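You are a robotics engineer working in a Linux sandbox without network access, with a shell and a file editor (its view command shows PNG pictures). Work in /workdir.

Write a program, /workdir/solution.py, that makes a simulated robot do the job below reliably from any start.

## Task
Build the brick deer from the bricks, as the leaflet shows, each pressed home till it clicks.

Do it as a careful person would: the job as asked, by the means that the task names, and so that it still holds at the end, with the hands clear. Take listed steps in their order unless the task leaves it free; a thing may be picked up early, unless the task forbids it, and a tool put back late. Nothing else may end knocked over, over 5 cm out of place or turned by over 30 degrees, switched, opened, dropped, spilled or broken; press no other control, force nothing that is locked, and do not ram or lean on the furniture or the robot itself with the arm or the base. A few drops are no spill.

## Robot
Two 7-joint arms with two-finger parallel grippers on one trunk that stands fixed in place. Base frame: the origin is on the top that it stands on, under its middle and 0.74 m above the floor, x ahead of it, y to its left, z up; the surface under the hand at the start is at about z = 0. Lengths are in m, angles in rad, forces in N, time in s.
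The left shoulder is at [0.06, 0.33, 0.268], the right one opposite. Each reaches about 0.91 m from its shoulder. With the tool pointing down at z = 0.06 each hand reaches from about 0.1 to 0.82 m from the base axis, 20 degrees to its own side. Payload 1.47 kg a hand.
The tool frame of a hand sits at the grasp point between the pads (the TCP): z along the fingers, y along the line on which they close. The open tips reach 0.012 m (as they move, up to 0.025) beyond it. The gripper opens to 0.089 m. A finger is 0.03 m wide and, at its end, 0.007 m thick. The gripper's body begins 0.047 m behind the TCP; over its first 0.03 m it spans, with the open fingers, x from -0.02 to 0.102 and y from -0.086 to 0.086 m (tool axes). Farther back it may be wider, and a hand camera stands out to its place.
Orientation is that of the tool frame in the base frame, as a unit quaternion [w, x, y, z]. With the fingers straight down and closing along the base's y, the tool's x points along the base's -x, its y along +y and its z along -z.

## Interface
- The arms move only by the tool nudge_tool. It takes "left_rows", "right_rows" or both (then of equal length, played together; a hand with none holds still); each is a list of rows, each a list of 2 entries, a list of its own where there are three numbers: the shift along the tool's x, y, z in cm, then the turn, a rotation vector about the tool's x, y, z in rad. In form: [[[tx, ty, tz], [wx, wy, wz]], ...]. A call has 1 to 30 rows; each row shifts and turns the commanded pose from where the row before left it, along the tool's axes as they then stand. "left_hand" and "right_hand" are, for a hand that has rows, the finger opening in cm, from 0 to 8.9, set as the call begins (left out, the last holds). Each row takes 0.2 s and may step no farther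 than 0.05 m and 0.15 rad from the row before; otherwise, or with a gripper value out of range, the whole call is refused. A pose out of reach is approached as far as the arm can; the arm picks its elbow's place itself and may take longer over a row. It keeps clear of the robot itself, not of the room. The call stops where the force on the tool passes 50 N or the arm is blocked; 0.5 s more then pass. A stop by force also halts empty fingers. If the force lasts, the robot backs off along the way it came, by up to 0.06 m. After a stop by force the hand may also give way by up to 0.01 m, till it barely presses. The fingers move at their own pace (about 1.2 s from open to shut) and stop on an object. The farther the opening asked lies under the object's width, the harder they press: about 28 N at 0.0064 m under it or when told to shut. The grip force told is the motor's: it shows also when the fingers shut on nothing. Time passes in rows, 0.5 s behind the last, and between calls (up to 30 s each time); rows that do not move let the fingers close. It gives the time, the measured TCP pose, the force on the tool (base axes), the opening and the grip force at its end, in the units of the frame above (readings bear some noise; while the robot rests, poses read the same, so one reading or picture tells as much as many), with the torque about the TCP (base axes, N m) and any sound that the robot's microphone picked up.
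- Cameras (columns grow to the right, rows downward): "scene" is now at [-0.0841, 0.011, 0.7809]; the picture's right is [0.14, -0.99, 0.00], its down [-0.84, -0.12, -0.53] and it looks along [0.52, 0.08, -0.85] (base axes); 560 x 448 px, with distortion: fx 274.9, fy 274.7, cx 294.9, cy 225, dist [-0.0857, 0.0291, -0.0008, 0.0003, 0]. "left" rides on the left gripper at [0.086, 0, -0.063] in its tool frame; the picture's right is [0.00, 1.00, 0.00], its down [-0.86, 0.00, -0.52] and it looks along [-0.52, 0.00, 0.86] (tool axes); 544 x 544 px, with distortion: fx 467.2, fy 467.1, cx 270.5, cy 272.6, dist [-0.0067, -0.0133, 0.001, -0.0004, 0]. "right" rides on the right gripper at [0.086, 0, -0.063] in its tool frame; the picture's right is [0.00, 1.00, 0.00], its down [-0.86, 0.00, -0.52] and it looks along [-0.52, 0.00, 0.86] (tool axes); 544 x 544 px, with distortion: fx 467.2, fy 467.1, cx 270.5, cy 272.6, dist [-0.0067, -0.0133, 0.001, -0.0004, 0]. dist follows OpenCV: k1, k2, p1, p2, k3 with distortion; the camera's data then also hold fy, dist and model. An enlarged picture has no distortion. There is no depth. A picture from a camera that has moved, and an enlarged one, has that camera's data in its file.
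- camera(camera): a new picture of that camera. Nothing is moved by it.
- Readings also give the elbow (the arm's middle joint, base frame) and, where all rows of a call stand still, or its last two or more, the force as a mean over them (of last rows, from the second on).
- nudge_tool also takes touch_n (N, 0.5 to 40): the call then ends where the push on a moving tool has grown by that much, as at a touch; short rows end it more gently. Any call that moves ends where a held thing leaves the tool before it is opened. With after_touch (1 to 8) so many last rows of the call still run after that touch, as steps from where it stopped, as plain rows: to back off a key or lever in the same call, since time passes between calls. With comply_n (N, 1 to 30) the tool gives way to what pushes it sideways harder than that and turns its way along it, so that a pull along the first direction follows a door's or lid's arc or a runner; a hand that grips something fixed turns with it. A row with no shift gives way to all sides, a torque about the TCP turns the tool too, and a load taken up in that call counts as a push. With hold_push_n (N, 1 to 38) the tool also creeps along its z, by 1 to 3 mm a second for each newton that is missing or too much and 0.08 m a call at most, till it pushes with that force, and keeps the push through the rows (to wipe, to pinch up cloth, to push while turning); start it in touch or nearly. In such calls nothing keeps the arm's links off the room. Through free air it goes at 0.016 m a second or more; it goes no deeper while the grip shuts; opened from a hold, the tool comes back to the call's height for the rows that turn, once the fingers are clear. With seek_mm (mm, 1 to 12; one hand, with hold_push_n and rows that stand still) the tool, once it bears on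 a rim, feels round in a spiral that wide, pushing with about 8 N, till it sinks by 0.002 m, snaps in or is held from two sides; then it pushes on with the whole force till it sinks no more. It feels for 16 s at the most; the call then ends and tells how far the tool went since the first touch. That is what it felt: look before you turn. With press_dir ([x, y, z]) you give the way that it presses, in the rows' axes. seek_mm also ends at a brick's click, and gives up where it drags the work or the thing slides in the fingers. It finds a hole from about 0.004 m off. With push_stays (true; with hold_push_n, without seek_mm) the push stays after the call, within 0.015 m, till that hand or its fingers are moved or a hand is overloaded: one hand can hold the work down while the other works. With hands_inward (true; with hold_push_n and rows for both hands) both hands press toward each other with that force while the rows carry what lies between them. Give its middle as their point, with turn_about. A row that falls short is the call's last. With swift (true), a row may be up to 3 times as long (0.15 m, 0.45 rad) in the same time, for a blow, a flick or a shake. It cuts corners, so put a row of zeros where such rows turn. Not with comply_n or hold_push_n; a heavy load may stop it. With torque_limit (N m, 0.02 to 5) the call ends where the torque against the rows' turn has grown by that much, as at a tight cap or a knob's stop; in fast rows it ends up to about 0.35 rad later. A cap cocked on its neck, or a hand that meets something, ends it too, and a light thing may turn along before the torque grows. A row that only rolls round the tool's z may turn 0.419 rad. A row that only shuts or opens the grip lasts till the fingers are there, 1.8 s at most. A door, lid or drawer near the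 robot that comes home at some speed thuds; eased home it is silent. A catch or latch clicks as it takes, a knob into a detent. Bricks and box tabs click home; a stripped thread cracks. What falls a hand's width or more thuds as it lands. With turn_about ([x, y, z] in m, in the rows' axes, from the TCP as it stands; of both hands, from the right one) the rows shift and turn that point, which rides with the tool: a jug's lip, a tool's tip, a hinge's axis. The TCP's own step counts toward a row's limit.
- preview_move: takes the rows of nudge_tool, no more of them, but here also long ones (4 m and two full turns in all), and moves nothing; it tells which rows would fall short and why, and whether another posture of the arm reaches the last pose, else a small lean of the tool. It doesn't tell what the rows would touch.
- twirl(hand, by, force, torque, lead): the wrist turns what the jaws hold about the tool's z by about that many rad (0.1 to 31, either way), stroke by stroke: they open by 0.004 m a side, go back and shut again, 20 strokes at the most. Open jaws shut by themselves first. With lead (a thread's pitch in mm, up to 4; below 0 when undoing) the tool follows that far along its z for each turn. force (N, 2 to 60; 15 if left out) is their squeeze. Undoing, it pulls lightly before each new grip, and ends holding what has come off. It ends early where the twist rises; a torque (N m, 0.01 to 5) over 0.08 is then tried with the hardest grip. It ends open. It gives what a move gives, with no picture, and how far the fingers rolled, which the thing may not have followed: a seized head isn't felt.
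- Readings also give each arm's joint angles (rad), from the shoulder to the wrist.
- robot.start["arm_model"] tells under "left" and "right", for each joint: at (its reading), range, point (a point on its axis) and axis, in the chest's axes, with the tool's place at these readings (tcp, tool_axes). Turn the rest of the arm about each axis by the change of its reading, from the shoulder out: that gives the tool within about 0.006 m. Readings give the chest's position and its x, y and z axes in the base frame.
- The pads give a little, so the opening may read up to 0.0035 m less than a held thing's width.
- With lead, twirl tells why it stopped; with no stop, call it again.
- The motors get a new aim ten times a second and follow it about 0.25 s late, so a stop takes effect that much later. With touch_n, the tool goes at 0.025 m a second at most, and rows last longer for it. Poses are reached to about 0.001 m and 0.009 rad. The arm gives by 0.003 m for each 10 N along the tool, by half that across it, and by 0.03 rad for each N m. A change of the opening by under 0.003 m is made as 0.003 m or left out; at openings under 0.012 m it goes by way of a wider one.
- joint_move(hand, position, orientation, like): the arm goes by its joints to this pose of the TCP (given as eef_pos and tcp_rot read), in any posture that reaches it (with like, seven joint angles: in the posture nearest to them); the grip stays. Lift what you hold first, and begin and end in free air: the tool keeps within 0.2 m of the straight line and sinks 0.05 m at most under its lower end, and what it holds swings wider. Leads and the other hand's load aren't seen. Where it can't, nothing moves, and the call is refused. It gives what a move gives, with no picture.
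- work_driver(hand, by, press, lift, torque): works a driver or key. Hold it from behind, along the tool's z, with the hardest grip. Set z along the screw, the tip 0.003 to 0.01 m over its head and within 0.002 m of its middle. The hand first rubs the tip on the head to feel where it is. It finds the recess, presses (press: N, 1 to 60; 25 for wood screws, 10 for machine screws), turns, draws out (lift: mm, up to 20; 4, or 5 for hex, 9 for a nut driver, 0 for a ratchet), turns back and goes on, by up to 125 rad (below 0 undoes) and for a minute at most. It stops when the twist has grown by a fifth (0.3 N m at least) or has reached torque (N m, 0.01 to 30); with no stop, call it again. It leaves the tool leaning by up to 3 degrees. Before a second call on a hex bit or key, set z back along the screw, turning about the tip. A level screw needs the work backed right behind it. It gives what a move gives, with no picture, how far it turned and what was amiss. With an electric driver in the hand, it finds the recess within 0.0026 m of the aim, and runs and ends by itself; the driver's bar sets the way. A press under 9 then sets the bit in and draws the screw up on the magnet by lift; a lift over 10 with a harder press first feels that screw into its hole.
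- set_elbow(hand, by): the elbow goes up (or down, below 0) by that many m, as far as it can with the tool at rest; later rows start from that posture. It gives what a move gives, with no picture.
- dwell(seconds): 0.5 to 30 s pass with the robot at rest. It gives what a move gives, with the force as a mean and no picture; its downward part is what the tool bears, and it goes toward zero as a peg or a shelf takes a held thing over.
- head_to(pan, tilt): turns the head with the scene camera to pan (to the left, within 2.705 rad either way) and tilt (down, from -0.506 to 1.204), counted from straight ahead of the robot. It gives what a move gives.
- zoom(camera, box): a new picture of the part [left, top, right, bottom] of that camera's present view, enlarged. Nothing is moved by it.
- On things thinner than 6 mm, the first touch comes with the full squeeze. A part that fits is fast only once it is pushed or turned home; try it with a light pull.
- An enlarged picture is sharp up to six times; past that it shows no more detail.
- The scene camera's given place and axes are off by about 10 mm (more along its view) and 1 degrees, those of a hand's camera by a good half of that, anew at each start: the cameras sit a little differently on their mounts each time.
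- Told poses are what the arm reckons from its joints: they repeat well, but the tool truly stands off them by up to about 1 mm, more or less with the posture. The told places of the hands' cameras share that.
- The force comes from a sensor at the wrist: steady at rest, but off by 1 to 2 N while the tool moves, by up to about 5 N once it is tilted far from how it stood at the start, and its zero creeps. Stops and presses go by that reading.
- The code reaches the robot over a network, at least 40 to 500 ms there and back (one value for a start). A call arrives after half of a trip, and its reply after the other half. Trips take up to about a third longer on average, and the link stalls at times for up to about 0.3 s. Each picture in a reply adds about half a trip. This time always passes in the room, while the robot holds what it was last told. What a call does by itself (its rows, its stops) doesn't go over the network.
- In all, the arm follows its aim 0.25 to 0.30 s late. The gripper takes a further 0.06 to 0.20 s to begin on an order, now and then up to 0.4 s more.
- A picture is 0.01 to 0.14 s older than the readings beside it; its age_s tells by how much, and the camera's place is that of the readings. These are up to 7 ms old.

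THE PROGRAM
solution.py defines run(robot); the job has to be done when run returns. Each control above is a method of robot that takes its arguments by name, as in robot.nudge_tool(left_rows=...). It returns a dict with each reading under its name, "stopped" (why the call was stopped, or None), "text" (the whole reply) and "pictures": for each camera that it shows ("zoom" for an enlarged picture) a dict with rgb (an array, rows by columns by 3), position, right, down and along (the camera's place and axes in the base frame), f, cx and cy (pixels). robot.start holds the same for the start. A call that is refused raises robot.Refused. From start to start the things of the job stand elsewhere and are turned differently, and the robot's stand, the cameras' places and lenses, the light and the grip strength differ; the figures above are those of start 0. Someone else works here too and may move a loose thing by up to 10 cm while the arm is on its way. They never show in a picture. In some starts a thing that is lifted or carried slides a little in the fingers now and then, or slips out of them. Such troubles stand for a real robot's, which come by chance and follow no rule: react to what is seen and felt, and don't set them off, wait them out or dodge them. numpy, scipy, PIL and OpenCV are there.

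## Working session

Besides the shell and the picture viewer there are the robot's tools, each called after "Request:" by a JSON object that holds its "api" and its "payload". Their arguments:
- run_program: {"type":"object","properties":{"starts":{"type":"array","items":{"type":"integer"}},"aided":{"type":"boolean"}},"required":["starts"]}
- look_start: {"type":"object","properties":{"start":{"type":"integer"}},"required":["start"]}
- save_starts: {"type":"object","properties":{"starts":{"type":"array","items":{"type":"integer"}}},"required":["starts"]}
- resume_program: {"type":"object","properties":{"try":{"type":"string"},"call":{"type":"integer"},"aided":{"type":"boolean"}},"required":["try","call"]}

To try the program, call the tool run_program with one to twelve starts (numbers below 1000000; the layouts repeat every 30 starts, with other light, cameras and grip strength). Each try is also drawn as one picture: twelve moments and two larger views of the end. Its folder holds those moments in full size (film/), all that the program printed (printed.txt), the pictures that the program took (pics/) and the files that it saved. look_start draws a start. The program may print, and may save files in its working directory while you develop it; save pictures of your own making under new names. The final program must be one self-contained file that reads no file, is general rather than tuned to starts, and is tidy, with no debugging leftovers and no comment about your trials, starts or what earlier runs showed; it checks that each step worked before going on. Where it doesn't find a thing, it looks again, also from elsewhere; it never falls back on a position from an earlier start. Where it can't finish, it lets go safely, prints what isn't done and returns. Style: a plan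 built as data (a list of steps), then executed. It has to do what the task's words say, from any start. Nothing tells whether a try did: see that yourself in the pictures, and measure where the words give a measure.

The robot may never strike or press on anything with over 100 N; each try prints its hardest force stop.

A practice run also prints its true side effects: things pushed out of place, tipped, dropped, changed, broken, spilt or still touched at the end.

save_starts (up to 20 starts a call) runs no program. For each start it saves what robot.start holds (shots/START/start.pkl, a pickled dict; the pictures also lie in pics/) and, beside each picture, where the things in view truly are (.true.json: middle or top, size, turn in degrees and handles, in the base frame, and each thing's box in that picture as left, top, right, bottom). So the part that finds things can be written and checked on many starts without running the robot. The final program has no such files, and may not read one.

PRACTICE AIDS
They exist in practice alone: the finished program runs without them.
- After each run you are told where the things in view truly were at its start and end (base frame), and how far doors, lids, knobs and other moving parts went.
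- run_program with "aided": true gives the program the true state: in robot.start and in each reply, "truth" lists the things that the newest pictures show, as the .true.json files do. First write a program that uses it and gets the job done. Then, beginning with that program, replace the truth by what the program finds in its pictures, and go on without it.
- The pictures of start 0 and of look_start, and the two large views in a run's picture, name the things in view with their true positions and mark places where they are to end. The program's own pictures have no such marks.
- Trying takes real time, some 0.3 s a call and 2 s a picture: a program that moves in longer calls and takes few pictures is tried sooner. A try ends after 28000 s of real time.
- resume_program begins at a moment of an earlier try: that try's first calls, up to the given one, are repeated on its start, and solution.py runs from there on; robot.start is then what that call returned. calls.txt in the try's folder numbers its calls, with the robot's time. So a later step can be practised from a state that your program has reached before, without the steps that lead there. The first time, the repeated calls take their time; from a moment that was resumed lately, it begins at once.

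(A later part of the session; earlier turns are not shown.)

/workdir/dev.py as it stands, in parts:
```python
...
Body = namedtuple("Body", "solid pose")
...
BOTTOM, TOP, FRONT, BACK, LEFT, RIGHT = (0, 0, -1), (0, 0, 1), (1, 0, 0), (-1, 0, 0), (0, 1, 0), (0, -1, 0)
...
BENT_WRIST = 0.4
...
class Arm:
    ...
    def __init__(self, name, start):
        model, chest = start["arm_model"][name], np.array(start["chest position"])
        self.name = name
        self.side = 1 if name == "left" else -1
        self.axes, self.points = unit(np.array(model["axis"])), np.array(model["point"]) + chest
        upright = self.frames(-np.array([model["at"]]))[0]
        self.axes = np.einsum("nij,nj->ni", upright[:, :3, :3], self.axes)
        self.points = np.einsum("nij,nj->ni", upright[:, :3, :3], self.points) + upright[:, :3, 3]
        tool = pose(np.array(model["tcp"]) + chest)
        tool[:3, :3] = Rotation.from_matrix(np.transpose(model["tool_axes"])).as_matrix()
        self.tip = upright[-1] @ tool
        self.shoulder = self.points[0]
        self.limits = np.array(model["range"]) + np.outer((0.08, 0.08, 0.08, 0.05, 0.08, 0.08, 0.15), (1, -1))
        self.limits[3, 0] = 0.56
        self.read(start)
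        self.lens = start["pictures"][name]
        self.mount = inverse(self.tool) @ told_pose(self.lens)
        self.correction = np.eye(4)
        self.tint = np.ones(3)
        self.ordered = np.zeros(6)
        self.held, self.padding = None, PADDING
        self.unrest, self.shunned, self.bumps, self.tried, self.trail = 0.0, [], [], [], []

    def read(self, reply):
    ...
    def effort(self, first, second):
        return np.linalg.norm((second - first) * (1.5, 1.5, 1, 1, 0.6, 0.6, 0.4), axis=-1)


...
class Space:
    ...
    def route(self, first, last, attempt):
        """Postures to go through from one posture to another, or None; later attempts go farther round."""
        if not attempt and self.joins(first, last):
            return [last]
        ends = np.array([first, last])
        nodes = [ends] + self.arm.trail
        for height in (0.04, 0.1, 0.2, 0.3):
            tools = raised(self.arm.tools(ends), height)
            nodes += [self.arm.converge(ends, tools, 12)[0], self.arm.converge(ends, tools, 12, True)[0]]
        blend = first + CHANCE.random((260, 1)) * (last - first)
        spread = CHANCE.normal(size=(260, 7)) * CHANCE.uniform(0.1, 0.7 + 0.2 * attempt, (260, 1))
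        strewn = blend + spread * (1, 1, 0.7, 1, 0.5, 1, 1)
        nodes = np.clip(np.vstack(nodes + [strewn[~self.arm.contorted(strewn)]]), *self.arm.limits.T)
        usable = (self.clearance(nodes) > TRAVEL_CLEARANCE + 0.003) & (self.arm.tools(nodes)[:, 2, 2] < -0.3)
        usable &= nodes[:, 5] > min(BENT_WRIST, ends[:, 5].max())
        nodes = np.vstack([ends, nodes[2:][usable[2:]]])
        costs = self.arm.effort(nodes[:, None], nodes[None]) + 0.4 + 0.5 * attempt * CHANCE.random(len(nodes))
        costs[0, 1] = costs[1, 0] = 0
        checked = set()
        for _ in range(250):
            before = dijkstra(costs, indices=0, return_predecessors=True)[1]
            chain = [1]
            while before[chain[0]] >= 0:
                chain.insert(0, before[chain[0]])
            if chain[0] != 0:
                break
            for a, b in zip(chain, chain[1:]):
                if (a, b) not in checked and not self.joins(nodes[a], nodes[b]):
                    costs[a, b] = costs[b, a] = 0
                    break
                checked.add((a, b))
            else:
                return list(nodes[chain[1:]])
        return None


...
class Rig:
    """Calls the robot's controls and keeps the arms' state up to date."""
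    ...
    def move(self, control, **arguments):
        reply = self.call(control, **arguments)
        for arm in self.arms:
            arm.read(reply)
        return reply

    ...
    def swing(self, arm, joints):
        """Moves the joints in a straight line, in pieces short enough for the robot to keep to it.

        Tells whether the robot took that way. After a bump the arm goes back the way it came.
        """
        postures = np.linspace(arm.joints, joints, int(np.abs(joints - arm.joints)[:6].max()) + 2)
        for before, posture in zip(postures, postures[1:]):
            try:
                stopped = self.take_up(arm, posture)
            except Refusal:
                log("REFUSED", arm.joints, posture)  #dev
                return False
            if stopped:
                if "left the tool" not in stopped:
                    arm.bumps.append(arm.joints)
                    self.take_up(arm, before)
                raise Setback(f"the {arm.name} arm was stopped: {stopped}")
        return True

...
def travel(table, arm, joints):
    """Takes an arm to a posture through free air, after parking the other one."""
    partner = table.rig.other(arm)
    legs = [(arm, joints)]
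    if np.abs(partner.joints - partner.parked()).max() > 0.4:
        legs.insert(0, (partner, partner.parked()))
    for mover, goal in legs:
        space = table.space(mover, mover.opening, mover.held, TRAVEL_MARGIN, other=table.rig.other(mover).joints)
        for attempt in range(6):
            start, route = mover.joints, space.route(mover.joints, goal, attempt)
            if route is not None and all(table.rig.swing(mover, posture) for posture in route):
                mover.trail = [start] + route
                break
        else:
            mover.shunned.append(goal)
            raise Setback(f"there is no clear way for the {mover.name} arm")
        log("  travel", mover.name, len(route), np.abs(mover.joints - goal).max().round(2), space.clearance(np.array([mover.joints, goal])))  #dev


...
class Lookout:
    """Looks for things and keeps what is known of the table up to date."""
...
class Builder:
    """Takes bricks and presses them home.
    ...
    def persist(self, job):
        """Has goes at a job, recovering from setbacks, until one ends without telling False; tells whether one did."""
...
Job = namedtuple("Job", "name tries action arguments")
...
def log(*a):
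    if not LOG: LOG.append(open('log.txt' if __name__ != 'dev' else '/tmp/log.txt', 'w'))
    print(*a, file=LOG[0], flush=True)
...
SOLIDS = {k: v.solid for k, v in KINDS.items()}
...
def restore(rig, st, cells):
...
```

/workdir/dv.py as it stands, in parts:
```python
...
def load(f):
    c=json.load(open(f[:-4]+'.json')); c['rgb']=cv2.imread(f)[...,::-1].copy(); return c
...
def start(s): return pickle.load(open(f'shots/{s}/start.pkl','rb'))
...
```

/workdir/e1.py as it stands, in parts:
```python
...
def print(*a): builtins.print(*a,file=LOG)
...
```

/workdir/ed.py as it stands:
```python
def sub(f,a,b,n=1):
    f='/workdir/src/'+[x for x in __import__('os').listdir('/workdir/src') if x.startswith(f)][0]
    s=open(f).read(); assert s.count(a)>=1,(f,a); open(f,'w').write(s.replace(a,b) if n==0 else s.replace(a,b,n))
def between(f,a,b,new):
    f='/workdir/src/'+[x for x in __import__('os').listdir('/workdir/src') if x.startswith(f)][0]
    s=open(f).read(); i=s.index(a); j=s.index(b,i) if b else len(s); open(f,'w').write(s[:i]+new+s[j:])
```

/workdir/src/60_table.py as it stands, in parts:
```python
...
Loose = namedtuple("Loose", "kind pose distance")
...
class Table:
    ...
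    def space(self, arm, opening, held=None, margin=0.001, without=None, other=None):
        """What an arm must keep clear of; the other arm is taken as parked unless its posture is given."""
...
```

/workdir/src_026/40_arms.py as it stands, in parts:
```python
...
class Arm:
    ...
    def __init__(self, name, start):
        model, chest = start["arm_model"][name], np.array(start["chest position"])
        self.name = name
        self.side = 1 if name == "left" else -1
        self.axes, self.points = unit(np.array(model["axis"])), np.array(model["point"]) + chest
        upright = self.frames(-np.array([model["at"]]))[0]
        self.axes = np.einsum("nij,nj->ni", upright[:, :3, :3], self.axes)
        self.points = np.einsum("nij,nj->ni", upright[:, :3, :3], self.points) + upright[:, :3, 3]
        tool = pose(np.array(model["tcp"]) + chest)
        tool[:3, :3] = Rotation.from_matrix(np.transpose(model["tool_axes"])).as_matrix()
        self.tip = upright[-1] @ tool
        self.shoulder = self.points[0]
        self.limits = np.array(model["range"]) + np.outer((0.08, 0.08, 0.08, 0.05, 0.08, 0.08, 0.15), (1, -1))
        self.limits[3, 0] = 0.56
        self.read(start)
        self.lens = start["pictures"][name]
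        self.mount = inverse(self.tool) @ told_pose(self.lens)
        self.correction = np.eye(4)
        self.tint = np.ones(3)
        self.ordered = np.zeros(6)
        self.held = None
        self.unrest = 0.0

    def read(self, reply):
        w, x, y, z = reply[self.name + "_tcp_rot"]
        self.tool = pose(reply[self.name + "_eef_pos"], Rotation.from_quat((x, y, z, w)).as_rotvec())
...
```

```bash
cd /workdir; cat src/80*.py
```

```text
# ---------------------------------------------------------------- seeing a held brick and its seat

CLOSE_UP = (80, 120, 460, 500)
LEANING = (0.002, 0.002, 0.002, 0.03, 0.03, 0.03)
TILTED = (0.002, 0.001, 0.003, 0.003, 0.06, 0.02)


def slid_poses(view, arm, covers):
    """The likeliest poses for a held brick that may have slid and turned between the fingers."""
    best = []
    for depth, tilt in itertools.product(np.arange(-0.003, 0.013, 0.003), np.arange(-0.32, 0.33, 0.08)):
        middle = arm.tool @ pose((0, 0, depth), (0, tilt, 0))
        lines = outline(view, [arm.held], middle, covers)
        if len(lines.points) > 24:
            frames = flat_grid(middle, np.linspace(-0.018, 0.018, 73), np.linspace(-0.0015, 0.0015, 5), [0])
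            scores = edge_scores(view, frames, lines.points[::2], lines.tangents[::2])
            best.append((scores.max(), frames[scores.argmax()]))
    return [frame for _, frame in sorted(best, key=lambda pair: -pair[0])[:5]]


def see_held(view, arm, thorough):
    """The held brick as the view shows it, in the tool's frame; a tilt too slight to be sure of is left out."""
    covers = fingers(arm.tool, arm.opening)
    found = fit(view, [arm.held], arm.tool, TILTED, 0.002, covers)
    if thorough or found.support < 0.6:
        others = [fit(view, [arm.held], frame, TILTED, NEAR_EDGE, covers) for frame in slid_poses(view, arm, covers)]
        found = max([found] + [other for other in others if clearly_better(other, found)], key=merit)
    change = inverse(arm.tool) @ found.pose
    log("  held", p6(change), round(found.support, 2))  #dev
    if found.support < 0.3:
        raise Setback("the brick is not to be made out in the hand")
    corners = apply(arm.held.pose, arm.held.solid.corners)
    if abs(turn_of(change)[1]) * np.ptp(corners[:, 0]) < 0.001:
        shift = apply(change, corners.mean(0)) - corners.mean(0)
        change = inverse(arm.tool) @ fit(view, [arm.held], arm.tool @ pose(shift), LEVEL, NEAR_EDGE, covers).pose
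    return Body(arm.held.solid, change @ arm.held.pose)


def level_move(planned, seen):
    """The move over the table that takes a brick from where it was expected to where it is seen.

    None if what is seen is something else, or lies on another face.
    """
    if seen.kind != planned.kind or np.linalg.norm(middle_of(seen) - middle_of(planned)) > 0.012:
        return None
    change = nearest(alike(seen.kind, seen.pose), planned.pose) @ inverse(planned.pose)
    turn = flat(0, 0, yaw_of(change))
    shift = middle_of(seen) - apply(turn, middle_of(planned))
    slack = 1 if lies_flat(planned.pose) else 2
    if gap(turn, change)[1] > 0.15 * slack or abs(shift[2]) > 0.004 * slack or abs(yaw_of(change)) > 0.5:
        return None
    return pose(shift * (1, 1, 0)) @ turn


def see_work(view, arm, table, step, reach):
    """Fits the bricks about a step's seat, and corrects the base's pose by them; gives the fit."""
    seat = seat_of(step)
    upper = [body for body in moved(inverse(seat), table.work()) if body.pose[2, 3] + body.solid.high[2] > -0.022]
    covers = fingers(arm.tool, arm.opening) + (moved(arm.tool, [arm.held]) if arm.held else [])
    found = fit(view, upper, table.base @ seat, LEVEL, reach, covers)
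    log("  seat", p6(inverse(table.base @ seat) @ found.pose)[[0, 1, 2, 5]], round(found.support, 2))  #dev
    if found.support < 0.35:
        raise BaseMoved("the work is not where it was")
    table.base = found.pose @ inverse(seat)
    return found


def see_lean(view, arm, table, part):
    """The angle by which a part of the work, given as a slice of the plan, is seen to lean."""
    bodies, others = table.built[part], table.built[:part.start] + table.built[part.stop:]
    middle = pose(np.mean([body.pose[:3, 3] for body in bodies], 0))
    covers = fingers(arm.tool, arm.opening) + moved(table.base, others)
    found = fit(view, moved(inverse(middle), bodies), table.base @ middle, LEANING, 0.003, covers)
    log("  lean", p6(inverse(table.base @ middle) @ found.pose), round(found.support, 2), len(found.agrees))  #dev
    return np.linalg.norm(found.pose[2, :2])


# ---------------------------------------------------------------- building

GUARD = 5
SIGHTING_HEIGHT = 0.009
LAST_HEIGHT = 0.0054
MOUTH_HEIGHT = 0.00375
JAM_HEIGHT = 0.0024
CLICK_HEIGHT = 0.0016
# The first go is set off on purpose: resting on top of the studs tells the seat's height exactly.
OFFSETS = [(0, 0.0025, 0), (0, 0, 0), (0, 0, 0), (0.0007, 0, 0), (-0.0007, 0, 0), (0, 0.0007, 0), (0, -0.0007, 0)]
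LIGHT_PUSH, GRIP_LIMIT, FINGERTIP_LIMIT = 5, 23, 42
MOST_LEAN = 0.017
TRIES = 16


class Builder:
    """Takes bricks and presses them home.

    kind: that of the brick in the hand; face: the one to lay it on, or None while the grip is good for pressing.
    """

    def __init__(self, rig, table, lookout):
        self.rig, self.table, self.lookout = rig, table, lookout
        self.planner = Planner(rig, table)
        self.base_lost = False
        self.kind = self.face = self.descent = None
        self.clicked = self.firmed = False
        self.balks = 0

    def holder(self):
        return next((arm for arm in self.rig.arms if arm.held is not None), None)

    def nearest_arm(self):
        return min(self.rig.arms, key=lambda arm: gap(arm.tool, self.table.base)[0])

    def go_over(self, arm, way):
        arm.tried.append(way.goal)
        travel(self.table, arm, way.joints)

    def creep(self, arm, goal):
        """Moves the tool in a straight line, ready to stop at a touch."""
        self.descent = self.descent or (arm, arm.tool)
        if self.rig.glide(arm, goal, step=0.02, touch_n=GUARD)["stopped"] or gap(arm.tool, goal)[0] > 0.006:
            log("  creep stopped", arm.force, p6(inverse(goal) @ arm.tool))  #dev
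            raise Setback(f"the {arm.name} hand was stopped on its way down")

    def rise(self):
        """Takes the hand that has crept down among the bricks straight up, and back to where it came from."""
        (arm, hover), self.descent = self.descent, None
        height = (hover @ pose((0, 0, HOVER)) - arm.tool)[2, 3]
        if height > 0.001:
            self.rig.glide(arm, raised(arm.tool, height), step=0.012, rest=0)
        self.rig.glide(arm, hover, rest=0)

    def check_way(self, arm, space, goals):
        joints = arm.joints[None]
        for goal in goals:
            joints, room = space.glide(joints, goal[None])
            if room[0] < 0.001:
                raise Setback("the way down is not clear")

    def holds(self, arm):
        return arm.opening > 0.5 * width_of(arm.held)

    def check_hold(self, arm):
        if not self.holds(arm):
            raise Setback(f"the brick is not in the {arm.name} hand")

    def close_in(self, take):
        """Brings the open hand down round a loose brick, looking on the way; gives the brick and the tool's goal."""
        table, arm, planned = self.table, take.arm, take.brick
        self.lookout.survey(arm)
        brick = next((brick for brick in table.loose if level_move(planned, brick) is not None), None)
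        if brick is None:
            raise Setback(f"the {planned.kind} is not where it was")
        goal = level_move(planned, brick) @ take.approach.goal
        self.check_way(arm, table.space(arm, take.opening, without=brick), [just_over(goal), goal])
        self.creep(arm, just_over(goal))
        seen = self.lookout.close_up(arm, brick, CLOSE_UP if take.grip.face is None else None)
        seen = seen or (None if lies_flat(brick.pose) else brick)
        move = seen and level_move(planned, seen)
        if move is None:
            table.mistrust(brick, 0.13, 0.6)
            raise Setback(f"the {planned.kind} is not where it was")
        log("  moved by", p6(inverse(goal) @ move @ take.approach.goal)[[0, 1, 5]], "from survey", p6(inverse(planned.pose) @ move @ planned.pose)[[0, 1, 5]])  #dev
        goal = move @ take.approach.goal
        if gap(arm.tool, just_over(goal))[0] > 0.002:
            self.creep(arm, just_over(goal))
        self.creep(arm, goal)
        return brick, goal

    def take(self, take):
        """Grips a loose brick and lifts it."""
        rig, table, arm = self.rig, self.table, take.arm
        log(" take", take.brick.kind, arm.name, p6(take.brick.pose), lying_face(take.brick), "to", take.grip.face, "lean", laying_lean(take.approach.goal, BOTTOM)[0].round(2), round(take.grip.width, 3), round(take.approach.cost, 2))  #dev
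        rig.set_fingers(arm, take.opening)
        self.go_over(arm, take.approach)
        brick, goal = self.close_in(take)
        rig.set_fingers(arm, 0.0)
        table.forget(brick)
        off = inverse(goal) @ arm.tool
        log("  gripped", arm.opening, p6(off), arm.force)  #dev
        grip = take.grip.tool @ pose(off[:3, 3] * (1, 0, 1), turn_of(off) * (0, 1, 0))
        arm.held = Body(KINDS[brick.kind].solid, inverse(grip))
        self.kind, self.face, self.balks = brick.kind, take.grip.face, 0
        if abs(arm.opening - take.grip.width) > 0.0045:
            self.face = self.face or BOTTOM
        self.check_hold(arm)
        self.rise()
        self.check_hold(arm)

    def home(self, arm, step):
        """The tool's pose with the held brick in its seat."""
        seat = nearest(alike(step.kind, self.table.base @ seat_of(step)), arm.tool @ arm.held.pose)
        return seat @ inverse(arm.held.pose)

    def sight(self, arm, step, height=None):
        """Looks at the held brick and its seat together; gives the tool's pose with the brick in its seat.

        A picture is unsure along the line of sight only; the brick's height over its seat, if known, settles that.
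        """
        self.check_hold(arm)
        view = self.rig.look(arm, CLOSE_UP)
        arm.held = see_held(view, arm, False)
        found = see_work(view, arm, self.table, step, 0.004)
        if height is not None:
            ray = apply(found.pose, np.average(found.outline.points, 0, found.agrees)) - view.eye
            error = (arm.tool - self.home(arm, step))[2, 3] - height
            log("  settle", (1000 * error).round(2), (ray @ arm.tool[:3, :3] / ray[2]).round(2))  #dev
            self.table.base = pose(ray * error / ray[2]) @ self.table.base
        return self.home(arm, step)

    def line_up(self, arm, step):
        """Brings the held brick to a little over its studs; gives the tool's pose with the brick in its seat."""
        home = self.home(arm, step)
        for _ in range(4):
            self.creep(arm, raised(home, SIGHTING_HEIGHT))
            before, home = home, self.sight(arm, step)
            if gap(before, home)[0] < 0.002 and gap(before, home)[1] < 0.02:
                return home
        raise Setback("the brick does not keep still over its seat")

    def steady(self, arm, goal):
        """Brings the held brick to a near place more exactly than one move does; the tool keeps its tilt."""
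        for count, gain in enumerate((0.8, 0.7, 0.6, 0.6)):
            shift = ((goal - arm.tool) @ arm.held.pose)[:3, 3]
            turn = turn_of(goal @ inverse(arm.tool)) * (0, 0, 1)
            log("  at", (1000 * shift).round(2), np.degrees(turn[2]).round(2))  #dev
            if count and np.linalg.norm(shift[:2]) + abs(turn[2]) * arm.held.solid.size[0] / 2 < 0.00055:
                break
            self.rig.shift(arm, shift * (gain, gain, 0.9), turn * gain)

    def touch(self, arm, zero):
        """Comes straight down until the tool bears on something."""
        start = arm.tool
        for _ in range(12):
            if (arm.force - zero)[2] > 1.5:
                return
            self.rig.shift(arm, (start - arm.tool)[:3, 3] * (0.5, 0.5, 0) - (0, 0, 0.0011))
        raise Setback(f"there is nothing under the {arm.name} hand")

    def ease(self, arm, lead, lift=0.0):
        """Takes back the push that has built up since the arm had this lead."""
        change = lead - arm.lead()
        self.rig.shift(arm, change[:3] + (0, 0, lift), change[3:])

    def press(self, arm, zero, allowed):
        """Presses harder and harder, without pushing sideways, until the force is what allowed() gives."""
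        start = arm.tool
        for _ in range(24):
            load, limit = arm.force - zero, allowed()
            log("   press", load, p6(inverse(start) @ arm.tool), limit)  #dev
            if load[2] > limit - 1 or (start - arm.tool)[2, 3] > 0.006:
                break
            self.rig.bear(arm, start[:3, 3], (-load[0], -load[1], min(6, 2 + limit - load[2])))
        self.table.base = pose((arm.tool - start)[:3, 3] * (1, 1, 0)) @ self.table.base

    def seat(self, arm, step):
        """Feels the held brick onto its studs and presses it down; tells whether it clicked home.

        A brick that rests on the studs, or jams just after it has entered, is lifted and set on anew.
        """
        rig = self.rig
        home = self.line_up(arm, step)
        zero, top, clicks, jams = arm.force, -np.inf, rig.sounds["click"], 0

        def height():
            return arm.tool[2, 3] - top + STUD_HEIGHT

        def allowed():
            nonlocal clicks
            if height() > CLICK_HEIGHT:
                clicks = rig.sounds["click"]
            if rig.sounds["click"] > clicks:
                return 0
            return LIGHT_PUSH if height() > MOUTH_HEIGHT else min(GRIP_LIMIT, 1 + 4.5 * step.studs)

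        for offset in OFFSETS:
            self.steady(arm, raised(home, LAST_HEIGHT) @ pose(offset))
            lead = arm.lead()
            self.touch(arm, zero)
            log("  touch", (1000 * (arm.tool - home)[2, 3]).round(2), p6(inverse(home) @ arm.tool)[:2], arm.force - zero)  #dev
            if height() < STUD_HEIGHT + 0.0005:
                self.press(arm, zero, allowed)
            jams += height() < MOUTH_HEIGHT
            if height() < JAM_HEIGHT or jams > 2:
                self.ease(arm, lead)
                log("   ease", arm.force - zero, (1000 * height()).round(2), rig.sounds["click"] > clicks)  #dev
                return rig.sounds["click"] > clicks
            top = max(top, arm.tool[2, 3])
            home = self.sight(arm, step, height())
            log("   JAM", (1000 * height()).round(2)) if height() < MOUTH_HEIGHT else 0  #dev
            self.ease(arm, lead, LAST_HEIGHT - height())
        raise Setback("the brick does not go onto its studs")

    def put(self, arm, step, way):
        """Carries the held brick to its seat, presses it on and lets go."""
        table = self.table
        self.go_over(arm, way)
        self.check_hold(arm)
        self.face = BOTTOM
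        arm.held = see_held(self.rig.look(arm, CLOSE_UP), arm, True)
        self.face = None
        see_work(self.lookout.survey(arm), arm, table, step, 0.007)
        opening = arm.opening + SNUG
        self.check_way(arm, table.space(arm, opening), [self.home(arm, step)])
        self.face = BOTTOM
        self.clicked, self.firmed = self.seat(arm, step), False
        self.rig.set_fingers(arm, opening)
        arm.held = None
        table.built.append(Body(KINDS[step.kind].solid, seat_of(step)))
        self.rise()

    def firm(self, step, spot, limit, opening=0.0, to_click=True):
        """Presses with the fingertips on the studs over a spot of the base plate; gives what was heard."""
        rig, table, before = self.rig, self.table, self.rig.sounds.copy()
        over = np.add(spot, (0, 0, STUD_HEIGHT + finger_reach(opening) + 0.006))
        goals = [table.base @ downward(over, yaw) for yaw in VIEW_YAWS[::4 if opening else 2]]
        options = [(way.cost + gap(arm.tool, table.base)[0], arm, way) for arm in rig.arms
                   for way in approaches(table.space(arm, opening), goals) if way]
        if not options:
            raise Setback(f"no hand can press on the {step.name}")
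        _, arm, way = min(options, key=lambda option: option[0])
        tool = inverse(table.base) @ way.goal
        rig.set_fingers(arm, opening)
        self.go_over(arm, way)
        see_work(self.lookout.survey(arm), arm, table, step, 0.007)
        self.creep(arm, table.base @ tool)
        zero, lead = arm.force, arm.lead()
        self.touch(arm, zero)
        self.press(arm, zero, lambda: 0 if to_click and (rig.sounds - before)["click"] else limit)
        self.ease(arm, lead, 0.002)
        self.rise()
        return rig.sounds - before

    def mislay(self, kind, point):
        """Notes that a brick has got away about here."""
        table = self.table
        table.fallen.add(kind)
        table.heed(point, 0.08, 1)
        table.heed(point, 0.2, 0.5)
        table.over_work = table.at_base(point)

    def confirm(self, step):
        """Presses the last brick home if it has not clicked yet, and checks by sight that it sits in its seat."""
        table = self.table
        if not (self.clicked or self.firmed):
            top = apply(seat_of(step), KINDS[step.kind].solid.studs.mean(0))
            self.clicked = self.firm(step, top, min(FINGERTIP_LIMIT, 6 * step.studs))["click"] > 0
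            self.firmed = True
        arm, tools = self.nearest_arm(), []
        for least in (0.45, 0.45, 0.33 if self.clicked else 0.45):
            if tools or not self.lookout.faces(arm, table.standing()[-1]):
                arm = self.lookout.face_brick(table.standing()[-1], tools)
            tools.append(arm.tool)
            found = see_work(self.lookout.survey(arm), arm, table, step, 0.005)
            table.base = levelled(table.base)
            own = found.agrees[found.outline.owner == found.outline.owner.max()]
            log("  confirm", len(own), own.mean().round(2))  #dev
            if own.mean() > least:
                return True
        self.mislay(step.kind, (table.base @ table.built.pop().pose)[:3, 3])
        raise Setback("the brick is not in its seat")

    def balk(self, brick):
        """Gives up the spot for a brick, as something seems to lie there; but not spot after spot."""
        self.balks += 1
        if self.balks < 3:
            self.table.heed(middle_of(brick), 0.04, 1)
            raise Setback(f"something lies where the {brick.kind} was to be laid")

    def lay_down(self, arm):
        """Sets the held brick down on the table, if it can be done where it can then be taken with a better grip."""
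        rig, table = self.rig, self.table
        layings = self.planner.layings(arm, self.kind, arm.held, self.face or BOTTOM)
        if not layings:
            raise Setback(f"there is no place to lay the {self.kind}")
        way, brick = self.planner.helpful(layings) or layings[0]
        log(" lay", p6(brick.pose), self.face, laying_lean(way.goal, BOTTOM)[0].round(2))  #dev
        self.go_over(arm, way)
        self.check_hold(arm)
        view = self.lookout.survey(arm)
        if view.puzzling[grown(view.mask([body_of(brick)]), 20)].any():
            self.balk(brick)
        space = table.space(arm, arm.opening + ROOMY, arm.held)
        self.check_way(arm, space, [just_over(way.goal), raised(way.goal, 0.003)])
        self.creep(arm, just_over(way.goal))
        rig.glide(arm, raised(way.goal, -0.001), step=0.002, touch_n=2)
        self.check_hold(arm)
        log("  laid", p6(inverse(way.goal) @ arm.tool), arm.force)  #dev
        if (arm.tool - way.goal)[2, 3] > 0.006:
            self.balk(brick)
        rig.set_fingers(arm, arm.opening + ROOMY)
        arm.held = None
        table.loose.append(brick)
        self.rise()

    def recover(self):
        """Notes a lost brick, lifts the hands out of tight places, and finds the base again if it was lost."""
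        rig, table = self.rig, self.table
        for arm in rig.arms:
            if arm.held is not None and not self.holds(arm):
                log("  LOST at", p6(arm.tool), arm.opening)  #dev
                self.mislay(self.kind, (arm.tool @ arm.held.pose)[:3, 3])
                arm.held = None
                rig.set_fingers(arm, arm.opening + SNUG)
        if self.descent is not None:
            self.rise()
        if self.base_lost:
            self.lookout.locate_base()
            self.base_lost = False
        if table.base is not None:
            table.base = levelled(table.base)

    def advance(self, step):
        """Has one go at a step; a brick that is not gripped right for its seat is laid down to be taken anew."""
        if self.holder() is None:
            self.lookout.search(step.kind)
            self.take(self.planner.choose(step))
        arm = self.holder()
        way = None if self.face else self.planner.seating(arm, step, inverse(arm.held.pose), arm.opening)
        if way is None:
            self.lay_down(arm)
        else:
            self.put(arm, step, way)

    def build(self, step):
        """Takes a step of the plan further; tells whether it is done."""
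        if len(self.table.built) == PLAN.index(step):
            self.advance(step)
        return len(self.table.built) > PLAN.index(step) and self.confirm(step)

    def secure(self, firming):
        """Presses on the finished deer; tells whether all has stayed together and stands upright."""
        spot = (firming.x * PITCH, firming.y * PITCH, firming.level * PLATE)
        heard = self.firm(firming.step, spot, firming.force, firming.opening, to_click=False)
        arm = self.nearest_arm()
        return not heard["pop"] and see_lean(self.lookout.look(arm), arm, self.table, firming.part) < MOST_LEAN

    def leave(self):
        """Lays down what is still held and takes the hands away."""
        if self.holder() is not None:
            self.lay_down(self.holder())
        self.lookout.park()

    def persist(self, job):
        """Has goes at a job, recovering from setbacks, until one ends without telling False; tells whether one did."""
        setbacks = 0
        self.planner.start_afresh()
        for _ in range(job.tries):
            log("STEP", job.name, "call", self.rig.calls)  #dev
            for arm in self.rig.arms:
                arm.unrest = 0.4 * max(setbacks - 1, 0)
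            try:
                self.recover()
                if job.action(*job.arguments) is not False:
                    return True
            except (Setback, ValueError, IndexError) as setback:
                log("SETBACK", setback if isinstance(setback, Setback) else "CRASH " + __import__("traceback").format_exc())  #dev
                print(f"{job.name}: {setback}")
                self.base_lost |= isinstance(setback, BaseMoved)
                setbacks += 1
        return False


# ---------------------------------------------------------------- the whole job

Job = namedtuple("Job", "name tries action arguments")


def jobs_for(builder, first_view):
    lookout = builder.lookout
    return ([Job("finding the base plate", 3, lookout.spot_base, [first_view])]
            + [Job(f"calibrating the {arm.name} camera", 3, lookout.calibrate, [arm]) for arm in builder.rig.arms]
            + [Job("looking at the leaflet", 3, lookout.study_leaflet, [])]
            + [Job(step.name, TRIES, builder.build, [step]) for step in PLAN]
            + [Job(f"firming the {firming.step.name}", 3, builder.secure, [firming]) for firming in FIRMINGS])


def run(robot):
    rig = Rig(robot)
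    try:
        table, view = look_over_room(rig)
    except Setback as setback:
        print(f"Nothing is built: {setback}")
        return
    builder = Builder(rig, table, Lookout(rig, table))
    jobs = jobs_for(builder, view)
    while jobs and builder.persist(jobs[0]):
        jobs.pop(0)
    builder.base_lost = False
    leaving = Job("taking the hands away", 4, builder.leave, [])
    if not builder.persist(leaving):
        jobs.append(leaving)
    print("Not done: " + ", ".join(job.name for job in jobs) if jobs else "The deer is built.")
```

```bash
cd /workdir; cat src/70*.py; cat rp.py; cat src/15*.py
```

```text
# ---------------------------------------------------------------- choosing grips and postures

FINGER_HALF = 0.015
PRESSING_DEPTH, FULL_DEPTH = 0.0112, 0.045
TIP_OVER_TABLE = 0.0014
HOVER = 0.06
ROOMY, SNUG = 0.018, 0.008
LEAST_ROOM = 0.003
LEANS = (-0.55, -0.4, -0.25, 0.0, 0.25, 0.5, 0.75, 1.0, 1.17)

# tool: its pose in the brick's frame; face: the one that the brick is to be laid on, or None if it is to be pressed.
Grip = namedtuple("Grip", "tool width face cost")
Approach = namedtuple("Approach", "goal joints cost")
Take = namedtuple("Take", "arm brick grip opening approach")


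def laying_lean(tool, face):
    """The lean of a tool, given in a brick's frame, that turns a face down as far as it can; and what is left over."""
    x, _, z = face @ tool[:3, :3]
    wanted = np.arctan2(-x, z)
    lean = np.clip(wanted, LEANS[0], LEANS[-1])
    return lean, abs(wanted - lean)


def finger_place(solid, tool, axis, floors, depth, offsets):
    """Where, from a tool in a brick's middle, the fingertips cover most of two opposite faces, and how much.

    floors: for each pose of the brick that counts, the tool's lean and the table's depth under the brick's middle.
    """
    back = inverse(tool)
    tips = np.full(len(offsets), apply(back, solid.corners)[:, 2].min() + depth)
    for lean, below in floors:
        room = below - TIP_OVER_TABLE + offsets * np.sin(lean) - FINGER_HALF * abs(np.sin(lean))
        tips = np.minimum(tips, room / np.cos(lean))
    x, _, z = apply(back, solid.points).T
    covered = np.maximum(tips[:, None] - z, 0) * (np.abs(x - offsets[:, None]) < FINGER_HALF)
    along = solid.points[:, axis]
    cover = np.minimum(covered @ (along < along.min() + 0.0003), covered @ (along > along.max() - 0.0003))
    best = np.argmax(cover * (1 - 12 * np.abs(offsets)))
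    return pose((offsets[best], 0, tips[best])), cover[best]


def grips(brick, face, floor):
    """The grips on a loose brick with which it can be laid on a face; with no face, those to press it home with."""
    solid, middle = KINDS[brick.kind].solid, middle_of(brick)
    result = []
    for axis, side, lean in itertools.product(range(3), (1, -1), LEANS if face else [0.0]):
        way = side * brick.pose[:3, axis]
        tool = inverse(brick.pose) @ downward(middle, np.arctan2(way[1], way[0]) + np.pi / 2, lean)
        width = np.ptp(solid.hull @ tool[:3, 1]).round(4)
        if abs(way[2]) > 0.72 or width > 0.07 or (face or BOTTOM)[axis]:
            continue
        later, left_over = laying_lean(tool, face or BOTTOM)
        falls_upright = 0.7 * np.arctan(solid.size[abs(1 - axis)] / solid.size[2] / 1.2)
        if left_over > (falls_upright if face == BOTTOM else 0.05):
            continue
        lowest = (apply(inverse(tool), solid.hull) @ (-np.sin(later), 0, np.cos(later))).max()
        depth, offsets = (FULL_DEPTH, np.linspace(-0.04, 0.04, 21)) if face else (PRESSING_DEPTH, np.zeros(1))
        tips, cover = finger_place(solid, tool, axis, [(lean, middle[2] - floor), (later, lowest)], depth, offsets)
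        if cover > 0.002:
            cost = (abs(lean) + abs(later)) / 2 + 2 * left_over + 3 * abs(way[2]) + (0.015 / cover if face else 0)
            result.append(Grip(tool @ tips @ pose((0, 0, -finger_reach(width))), width, face, cost))
    return result


def width_of(held):
    return np.ptp(apply(held.pose, held.solid.hull)[:, 1])


def just_over(goal):
    return raised(goal, 0.024)


def hover_over(goal):
    return just_over(goal) @ pose((0, 0, -HOVER))


def approaches(space, goals):
    """For each goal, the best posture over it from which the tool can glide down to it, or None."""
    arm, goals = space.arm, np.array(goals)
    result = [None] * len(goals)
    joints, which = arm.postures(goals)
    if not len(which):
        return result
    strain = arm.strain(joints)
    joints, low = space.glide(joints, just_over(goals[which]))
    joints[low > 0], high = space.glide(joints[low > 0], hover_over(goals[which[low > 0]]))
    room = low.copy()
    room[low > 0] = np.minimum(low[low > 0], high)
    costs = np.maximum(strain, arm.strain(joints)) + 100 * np.maximum(0.022 - room, 0)
    for i in np.argsort(-costs):
        if room[i] > LEAST_ROOM and not arm.given_up(goals[which[i]]):
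            result[which[i]] = Approach(goals[which[i]], joints[i], costs[i])
    return result


def cheapest(options):
    return min(filter(None, options), key=lambda option: option.cost, default=None)


def to_press(brick):
    return [None] if lies_flat(brick.pose) else []


def lying_face(brick):
    kind = KINDS[brick.kind]
    return min((BOTTOM,) + kind.halfway + kind.rests, key=lambda face: brick.pose[2, :3] @ face)


def floors_for(brick):
    """The heights that the fingertips may go down to, with their costs; a tilted or raised brick lies on something."""
    if lies_flat(brick.pose):
        return [(0.0, 0.0)]
    lowest = apply(brick.pose, body_of(brick).solid.hull)[:, 2].min()
    propped = lowest > 0.003 or brick.pose[2, :3] @ lying_face(brick) > -0.99
    under = max(lowest, BASE_TOP) + 0.001
    return [(0.0, 2.0 * propped), (under, 0.5)] + [(under + BRICK, 1.0)] * int(lowest > 0.003)


def to_right(brick):
    return [BOTTOM]


def to_turn_halfway(brick):
    halfway = KINDS[brick.kind].halfway
    return [] if lying_face(brick) in halfway + (BOTTOM,) else halfway


def to_shift(brick):
    return [] if lying_face(brick) == BOTTOM else [lying_face(brick)]


class Planner:
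    """Chooses the arm, the grip and the postures with which a brick is taken and put."""

    def __init__(self, rig, table):
        self.rig, self.table = rig, table

    def start_afresh(self, padding=PADDING):
        """Forgets which ways have been tried; with less padding, the arms go into tighter places."""
        for arm in self.rig.arms:
            arm.tried, arm.padding = [], padding

    def catches(self, brick, grip):
        """Whether the closing fingers would meet another brick too."""
        balls = hand_balls(grip.width)
        centres = apply(brick.pose @ grip.tool, balls[:, :3])
        others = self.table.standing() + [body_of(other) for other in self.table.loose if other is not brick]
        return any((box_distance(box_around(body), centres) < balls[:, 3]).any() for body in others)

    def takes(self, bricks, faces):
        """The ways in which one of these loose bricks can be taken, the best first; faces(brick) tells what for."""
        table, result = self.table, []
        for brick, arm in itertools.product(bricks, self.rig.arms):
            options = [grip._replace(cost=grip.cost + extra)
                       for face in faces(brick) for floor, extra in floors_for(brick)
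                       for grip in grips(brick, face, floor) if not self.catches(brick, grip)]
            for width in {grip.width for grip in options}:
                left = [grip for grip in options if grip.width == width]
                for spare, extra in ((ROOMY, 0.0), (SNUG, 1.0)):
                    space = table.space(arm, width + spare, without=brick)
                    found = approaches(space, [brick.pose @ grip.tool for grip in left])
                    result += [Take(arm, brick, grip, width + spare, way._replace(cost=way.cost + extra + grip.cost))
                               for grip, way in zip(left, found) if way]
                    left = [grip for grip, way in zip(left, found) if not way]
        return sorted(result, key=lambda take: take.approach.cost)

    def seating(self, arm, step, tool, width):
        """The best way to bring a step's brick to its seat, given the tool's pose in the brick's frame."""
        seats = alike(step.kind, self.table.base @ seat_of(step))
        return cheapest(approaches(self.table.space(arm, width + SNUG), [seat @ tool for seat in seats]))

    def direct(self, step, bricks):
        """The best way to take one of these bricks so that the same hand can press it home, or None."""
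        best, lowest = None, np.inf
        for take in self.takes(bricks, to_press):
            if take.approach.cost >= lowest:
                break
            way = self.seating(take.arm, step, take.grip.tool, take.grip.width)
            if way is not None:
                solid = KINDS[step.kind].solid
                cost = take.approach.cost + way.cost + (take.grip.width > solid.size[:2].min() + 0.002)
                cost += 0.05 * take.arm.effort(take.approach.joints, way.joints)
                if cost < lowest:
                    best, lowest = take, cost
        return best

    def spots(self):
        """Free places on the table, those first that have been seen well and are handy for both arms."""
        table = self.table
        cells = table.cells[::3]
        boxes = table.space(self.rig.arms[0], 0).boxes
        free = np.min([box_distance(box, cells + (0, 0, 0.01)) for box in boxes], 0)
        beside = np.linalg.norm(cells - table.base[:3, 3], axis=1)
        reaches = np.array([np.linalg.norm((cells - arm.shoulder)[:, :2], axis=1) for arm in self.rig.arms])
        unsure = np.array([min(table.interest[table.near(cell, 0.05)].max(), 1) for cell in cells])
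        crowded = 3 * np.maximum(0.08 - free, 0) + 2 * np.maximum(0.2 - beside, 0)
        chosen = []
        for i in np.argsort(np.abs(reaches - 0.48).max(0) + crowded + unsure):
            if len(chosen) < 10 and free[i] > 0.035 and all(np.linalg.norm(cells[i] - spot) > 0.06 for spot in chosen):
                chosen.append(cells[i])
        return chosen

    def layings(self, arm, kind, held, face):
        """The ways to lay a held brick on a face, the best first, each with the brick as it will then lie."""
        space = self.table.space(arm, width_of(held) + ROOMY, held)
        lean = laying_lean(inverse(held.pose), face)[0]
        over = pose(-apply(held.pose, held.solid.middle)) @ held.pose
        found = []
        for rank, spot in enumerate(self.spots()):
            places = [grounded(held.solid, downward(spot, yaw, lean) @ over) for yaw in VIEW_YAWS]
            ways = filter(None, approaches(space, [place @ inverse(held.pose) for place in places]))
            found += [way._replace(cost=way.cost + 0.15 * rank) for way in sorted(ways, key=lambda way: way.cost)[:3]]
        return [(way, Loose(kind, resting(held.solid, way.goal @ held.pose, face), 0.25))
                for way in sorted(found, key=lambda way: way.cost)]

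    def helpful(self, layings):
        """The first of these layings after which the brick can be taken on towards its seat, or None."""
        for way, brick in layings:
            if lies_flat(brick.pose):
                if self.direct(self.table.steps_for(brick.kind)[0], [brick]):
                    return way, brick
            elif self.takes([brick], to_right) or self.takes([brick], to_turn_halfway):
                return way, brick
        return None

    def relay(self, bricks, useful):
        """A way to take one of these bricks so that it has useful layings, or None."""
        for faces in (to_right, to_turn_halfway, to_shift):
            for take in self.takes(bricks, faces)[:6]:
                held = Body(KINDS[take.brick.kind].solid, inverse(take.grip.tool))
                with self.table.lacking(take.brick):
                    if useful(self.layings(take.arm, take.brick.kind, held, take.grip.face)):
                        return take
        return None

    def choose(self, step):
        """What to take next for a step: a brick for its seat, one to lay down better, or one that is in the way."""
        table = self.table
        bricks = table.known(step.kind)
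        bricks = [brick for brick in bricks if table.at_base(middle_of(brick)) and not lies_flat(brick.pose)] or bricks
        places = [middle_of(brick) for brick in bricks] + [(table.base @ seat_of(step))[:3, 3]]
        beside = [other for other in table.loose if table.steps_for(other.kind)
                  and any(0 < np.linalg.norm(middle_of(other) - place) < 0.09 for place in places)]
        take = self.direct(step, bricks) or self.relay(bricks, self.helpful) or self.relay(beside, self.helpful)
        if take is None and any(arm.tried or arm.padding for arm in self.rig.arms):
            self.start_afresh(0.0)
            return self.choose(step)
        take = take or self.relay(bricks, bool)
        if take is None:
            for brick in bricks:
                table.mistrust(brick, 0.04)
            raise Setback(f"no hand can reach a {step.kind}")
        return take
from dv import *
import dev
class R:
    class Refused(Exception): pass
class Run:
    def __init__(self,d):
        self.d=d=glob.glob('runs/'+d+'*')[0] if not d.startswith('runs') else d; self.s=int(d.split('start')[1].split('_')[0]); self.st=[]
        with open(d+'/states.pkl','rb') as f:
            try:
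                while 1: self.st.append(pickle.load(f))
            except EOFError: pass
        self.fs=sorted(glob.glob(d+'/pics/*.png'),key=lambda f:int(f.split('/')[-1].split('_')[0]))[-len(self.st):]
        k=self.s if os.path.exists(f'shots/{self.s}') else self.s%30
        self.start=start(k)
    def index(self,call): return int(np.argmin([abs(s['call']-call) for s in self.st]))
    def at(self,i):
        r=R(); r.start=self.start; rig=Rig(r); t=restore(rig,self.st[i],self.st[0]['cells']); lo=Lookout(rig,t); b=Builder(rig,t,lo)
        pic=load(self.fs[i]); rig.picture=lambda *a,**k: pic
        arm=min(rig.arms,key=lambda a:np.linalg.norm((a.tool@a.mount)[:3,3]-pic['position']))
        b.carried=arm.held and name_of(arm.held.solid)
        return rig,t,lo,b,arm,View(pic,arm.correction,arm.tint)
# ---------------------------------------------------------------- the plan

# The leaflet's steps: the brick, its middle on the base plate (in studs; x runs from the tail to the head),
# the height of its underside (in plates), whether it lies crosswise, and how many studs it is pressed onto.
Step = namedtuple("Step", "name kind x y level crosswise studs")
PLAN = [
    Step("hind hoof", "black 2x2", -2, 0, 1, False, 4),
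    Step("front hoof", "black 2x2", 2, 0, 1, False, 4),
    Step("hind leg", "brown 2x2", -2, 0, 4, False, 4),
    Step("front leg", "brown 2x2", 2, 0, 4, False, 4),
    Step("body", "brown 2x6", 0, 0, 7, False, 8),
    Step("tail", "white slope", -2, 0, 10, False, 4),
    Step("chest", "white 2x2", 2, 0, 10, False, 4),
    Step("neck", "brown 2x2", 2, 0, 13, False, 4),
    Step("head", "brown 2x3", 2.5, 0, 16, False, 4),
    Step("brow", "brown 2x4 plate", 2, 0, 19, True, 4),
    Step("right antler's stem", "beige 1x2", 2, -1.5, 20, False, 2),
    Step("left antler's stem", "beige 1x2", 2, 1.5, 20, False, 2),
    Step("right antler's top", "beige 1x4 plate", 2, -1.5, 23, False, 2),
    Step("left antler's top", "beige 1x4 plate", 2, 1.5, 23, False, 2),
]

# A push beside the neck can loosen the joints under it, so the finished deer is pressed once more from the top:
# the step whose brick is pressed, the spot (as above), the force, the fingers' opening (one on each antler),
# and the part of the plan whose bricks have to stand upright after it.
Firming = namedtuple("Firming", "step x y level force opening part")
FIRMINGS = [
    Firming(PLAN[5], -2.5, 0, 13, 20, 0.0, slice(0, 6)),
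    Firming(PLAN[13], 2, 0, 24, 25, 0.041, slice(6, 14)),
]


def seat_of(step):
    """Where a step's brick belongs, in the base plate's frame."""
    return flat(step.x * PITCH, step.y * PITCH, step.crosswise * np.pi / 2, step.level * PLATE)
```

```bash
cd /workdir; sed -n 78,92p runs/040_start157/calls.txt | cut -c1-200; cat e_firm.py; cat devlog.py; cat build.sh
```

```text
78 139.6 s camera
79 144.1 s nudge_tool
80 144.2 s camera
81 146.5 s nudge_tool
82 148.2 s nudge_tool
83 149.2 s nudge_tool
84 150.3 s nudge_tool
85 218.0 s joint_move
86 219.6 s joint_move
87 221.3 s joint_move
88 221.5 s camera
89 225.4 s nudge_tool
90 229.1 s nudge_tool
91 230.6 s nudge_tool
92 231.9 s nudge_tool
def run(robot):
    sts = []
    with open('/workdir/runs/038_start153/states.pkl', 'rb') as f:
        try:
            while 1: sts.append(pickle.load(f))
        except EOFError: pass
    class R: pass
    r = R(); r.start = pickle.load(open('/workdir/shots/3/start.pkl', 'rb'))
    rig = Rig(r); rig.robot = robot
    log('resume')
    table = restore(rig, sts[-1], sts[0]['cells'])
    rig.move('dwell', seconds=0.5)
    builder = Builder(rig, table, Lookout(rig, table))
    for job in jobs_for(builder, None)[-2:] + [Job("leave", 4, builder.leave, [])]:
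        print(job.name, builder.persist(job))
import time, os
np.set_printoptions(precision=4, suppress=True, linewidth=200)
LOG = []
PICS = [3]
def p6(T): return np.r_[T[:3, 3] * 1000, np.degrees(turn_of(T))].round(2)
def log(*a):
    if not LOG: LOG.append(open('log.txt' if __name__ != 'dev' else '/tmp/log.txt', 'w'))
    print(*a, file=LOG[0], flush=True)
import pickle
SOLIDS = {k: v.solid for k, v in KINDS.items()}
def name_of(solid): return [k for k, v in SOLIDS.items() if v is solid][0]
def dump(rig):
    t = getattr(rig, 'table', None)
    if t is None or not LOG or __name__ == 'dev': return
    rig.shots = getattr(rig, 'shots', 0) + 1
    st = dict(call=rig.calls, arms=[{k: getattr(a, k) for k in 'tool joints opening force correction tint mount'.split()} for a in rig.arms],
              held=[a.held and (name_of(a.held.solid), a.held.pose) for a in rig.arms], built=len(t.built), fallen=set(t.fallen), loose=[tuple(b) for b in t.loose],
              table={k: getattr(t, k) for k in 'leaflet wall cups base'.split()}, cells=np.float32(t.cells) if rig.shots == 1 else None, interest=np.float16(t.interest))
    with open('states.pkl', 'ab') as f: pickle.dump(st, f)
def restore(rig, st, cells):
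    t = Table(rig, st['table']['leaflet'], st['table']['wall'], st['table']['cups']); t.__dict__.update(st['table'])
    t.fallen = set(st.get('fallen', ()))
    t.cells, t.interest, t.patience = np.float64(cells), np.float64(st['interest']) + 1e-6, np.ones(len(cells))
    t.built = [Body(KINDS[s.kind].solid, seat_of(s)) for s in PLAN[:st['built']]]; t.loose = [Loose(*b) for b in st['loose']]
    for a, d, h in zip(rig.arms, st['arms'], st['held']):
        a.__dict__.update(d); a.held = h and Body(SOLIDS[h[0]], h[1])
    return t
#!/bin/bash
# [FINAL=1] build.sh [extra files appended for experiments]
cd /workdir; python3 - "$@" <<'P'
import glob,sys,os
text='\n\n'.join(open(f).read().rstrip('\n')+'\n' for f in sorted(glob.glob('src/*.py')))
if os.environ.get('FINAL'):
    text=''.join(l for l in text.splitlines(True) if not l.rstrip().endswith('#dev'))
else:
    text+='\n\n'+open('devlog.py').read()
open('dev.py','w').write(text)
for f in sys.argv[1:]: text+='\n\n'+open(f).read()
open('solution.py','w').write(text)
P
```

```bash
cd /workdir; cat > /tmp/e.py <<'E'
import sys; sys.path.insert(0,'/workdir')
from ed import *
sub('65','''            start, route = mover.joints, space.route(mover.joints, goal, attempt)
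            if route is not None and all(table.rig.swing(mover, posture) for posture in route):
                mover.trail = [start] + route
                break
''','''            start, route = mover.joints, space.route(mover.joints, goal, attempt)
            left = list(itertools.dropwhile(lambda posture: table.rig.swing(mover, posture), route))
            if route and not left:
                mover.trail = [start] + route
                break
            mover.barred += left[:-1][:1]
''')
sub('40','''        self.unrest, self.shunned, self.bumps, self.tried, self.trail = 0.0, [], [], [], []
''','''        self.unrest = 0.0
        self.shunned, self.barred, self.bumps = [], [], []
        self.tried, self.trail = [], []
''')
sub('40','''        usable &= nodes[:, 5] > min(BENT_WRIST, ends[:, 5].max())
''','''        usable &= nodes[:, 5] > min(BENT_WRIST, ends[:, 5].max())
        for refused in self.arm.barred[-12:]:
            usable &= self.arm.effort(nodes, refused) > 0.4
''')
sub('40','''        """Postures to go through from one posture to another, or None; later attempts go farther round."""''','''        """Postures to go through from one posture to another, if there are any; later attempts go farther round."""''')
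sub('40','''                return list(nodes[chain[1:]])
        return None''','''                return list(nodes[chain[1:]])
        return []''')
sub('45','''            except Refusal:
                log("REFUSED", arm.joints, posture)  #dev''','''            except Refusal:
                log("REFUSED", arm.joints, posture, __import__("sys").exc_info()[1])  #dev''')
E
python3 /tmp/e.py; grep -n "\.route(" src/*.py
cat > e_ref.py <<'E'
def run(robot):
    sts = []
    with open('/workdir/runs/040_start157/states.pkl', 'rb') as f:
        try:
            while 1: sts.append(pickle.load(f))
        except EOFError: pass
    class R: pass
    r = R(); r.start = pickle.load(open('/workdir/shots/7/start.pkl', 'rb'))
    rig = Rig(r); rig.robot = robot
    log('resume')
    st = [s for s in sts if s['call'] <= 84][-1]
    table = restore(rig, st, sts[0]['cells'])
    nxt = [s for s in sts if s['call'] > 84][0]
    arm = rig.arms[1]
    arm.held = Body(SOLIDS[nxt['held'][1][0]], nxt['held'][1][1])
    table.loose = [Loose(*b) for b in nxt['loose']]
    rig.move('dwell', seconds=0.5)
    builder = Builder(rig, table, Lookout(rig, table))
    builder.kind, builder.face = 'black 2x2', BOTTOM
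    print(builder.persist(Job('lay', 6, builder.lay_down, [arm])))
E
./build.sh e_ref.py; python3 -c "import solution"
```

```text
src/65_lookout.py:18:            start, route = mover.joints, space.route(mover.joints, goal, attempt)
```

Request:
{"api": "resume_program", "payload": {"try": "040_start157", "call": 84}}

```text
start 157: the program ran to its end; ended at 152 s after 1 calls; force stops 0; side effects: buck is still touched; picture: runs/041_start157/film.png
truly, at the start (base frame, m): green base plate middle [0.471, -0.024, 0.005], turned -15.0 degrees; black two-by-two brick middle [0.481, 0.128, 0.012], turned 50.0 degrees; black two-by-two brick middle [0.004, 0.174, 0.012], turned 94.0 degrees; brown two-by-two brick middle [0.551, 0.079, 0.012], turned -90.0 degrees; brown two-by-two brick middle [0.122, -0.225, 0.012], turned -144.0 degrees; brown two-by-six brick middle [0.642, 0.133, 0.012], turned 94.0 degrees; white two-by-two sloped brick middle [0.288, 0.079, 0.012], turned 114.0 degrees; white two-by-two brick middle [0.286, -0.056, 0.012], turned 31.0 degrees; brown two-by-two brick middle [0.153, 0.092, 0.012], turned 120.0 degrees; brown two-by-three brick middle [0.152, 0.215, 0.012], turned 50.0 degrees; brown two-by-four building plate middle [0.611, -0.017, 0.005], turned -141.0 degrees; beige one-by-two brick middle [0.174, -0.18, 0.012], turned 177.0 degrees; beige one-by-two brick middle [0.521, -0.168, 0.012], turned 125.0 degrees; beige one-by-four building plate middle [0.457, -0.202, 0.005], turned 7.0 degrees; beige one-by-four building plate middle [0.273, 0.011, 0.005], turned 29.0 degrees; leaflet middle [0.452, 0.329, 0.133], turned -4.0 degrees
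truly, at the end (base frame, m): green base plate middle [0.47, -0.024, 0.005], turned -15.0 degrees; black two-by-two brick middle [0.501, -0.032, 0.018], turned -15.0 degrees; black two-by-two brick middle [-0.029, 0.17, 0.087], turned 94.0 degrees; brown two-by-two brick middle [0.551, 0.079, 0.012], turned -90.0 degrees; brown two-by-two brick middle [0.122, -0.225, 0.012], turned -144.0 degrees; brown two-by-six brick middle [0.642, 0.133, 0.012], turned 94.0 degrees; white two-by-two sloped brick middle [0.288, 0.079, 0.012], turned 114.0 degrees; white two-by-two brick middle [0.286, -0.056, 0.012], turned 31.0 degrees; brown two-by-two brick middle [0.153, 0.092, 0.012], turned 120.0 degrees; brown two-by-three brick middle [0.152, 0.215, 0.012], turned 50.0 degrees; brown two-by-four building plate middle [0.611, -0.017, 0.005], turned -141.0 degrees; beige one-by-two brick middle [0.174, -0.18, 0.012], turned 177.0 degrees; beige one-by-two brick middle [0.521, -0.168, 0.012], turned 125.0 degrees; beige one-by-four building plate middle [0.273, 0.011, 0.005], turned 29.0 degrees; plastic cup middle [-0.08, 0.37, 0.048], turned 0.0 degrees
lay: there is no clear way for the right arm
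lay: there is no clear way for the right arm
lay: there is no clear way for the right arm
lay: there is no clear way for the right arm
lay: there is no clear way for the right arm
lay: there is no clear way for the right arm
False
```

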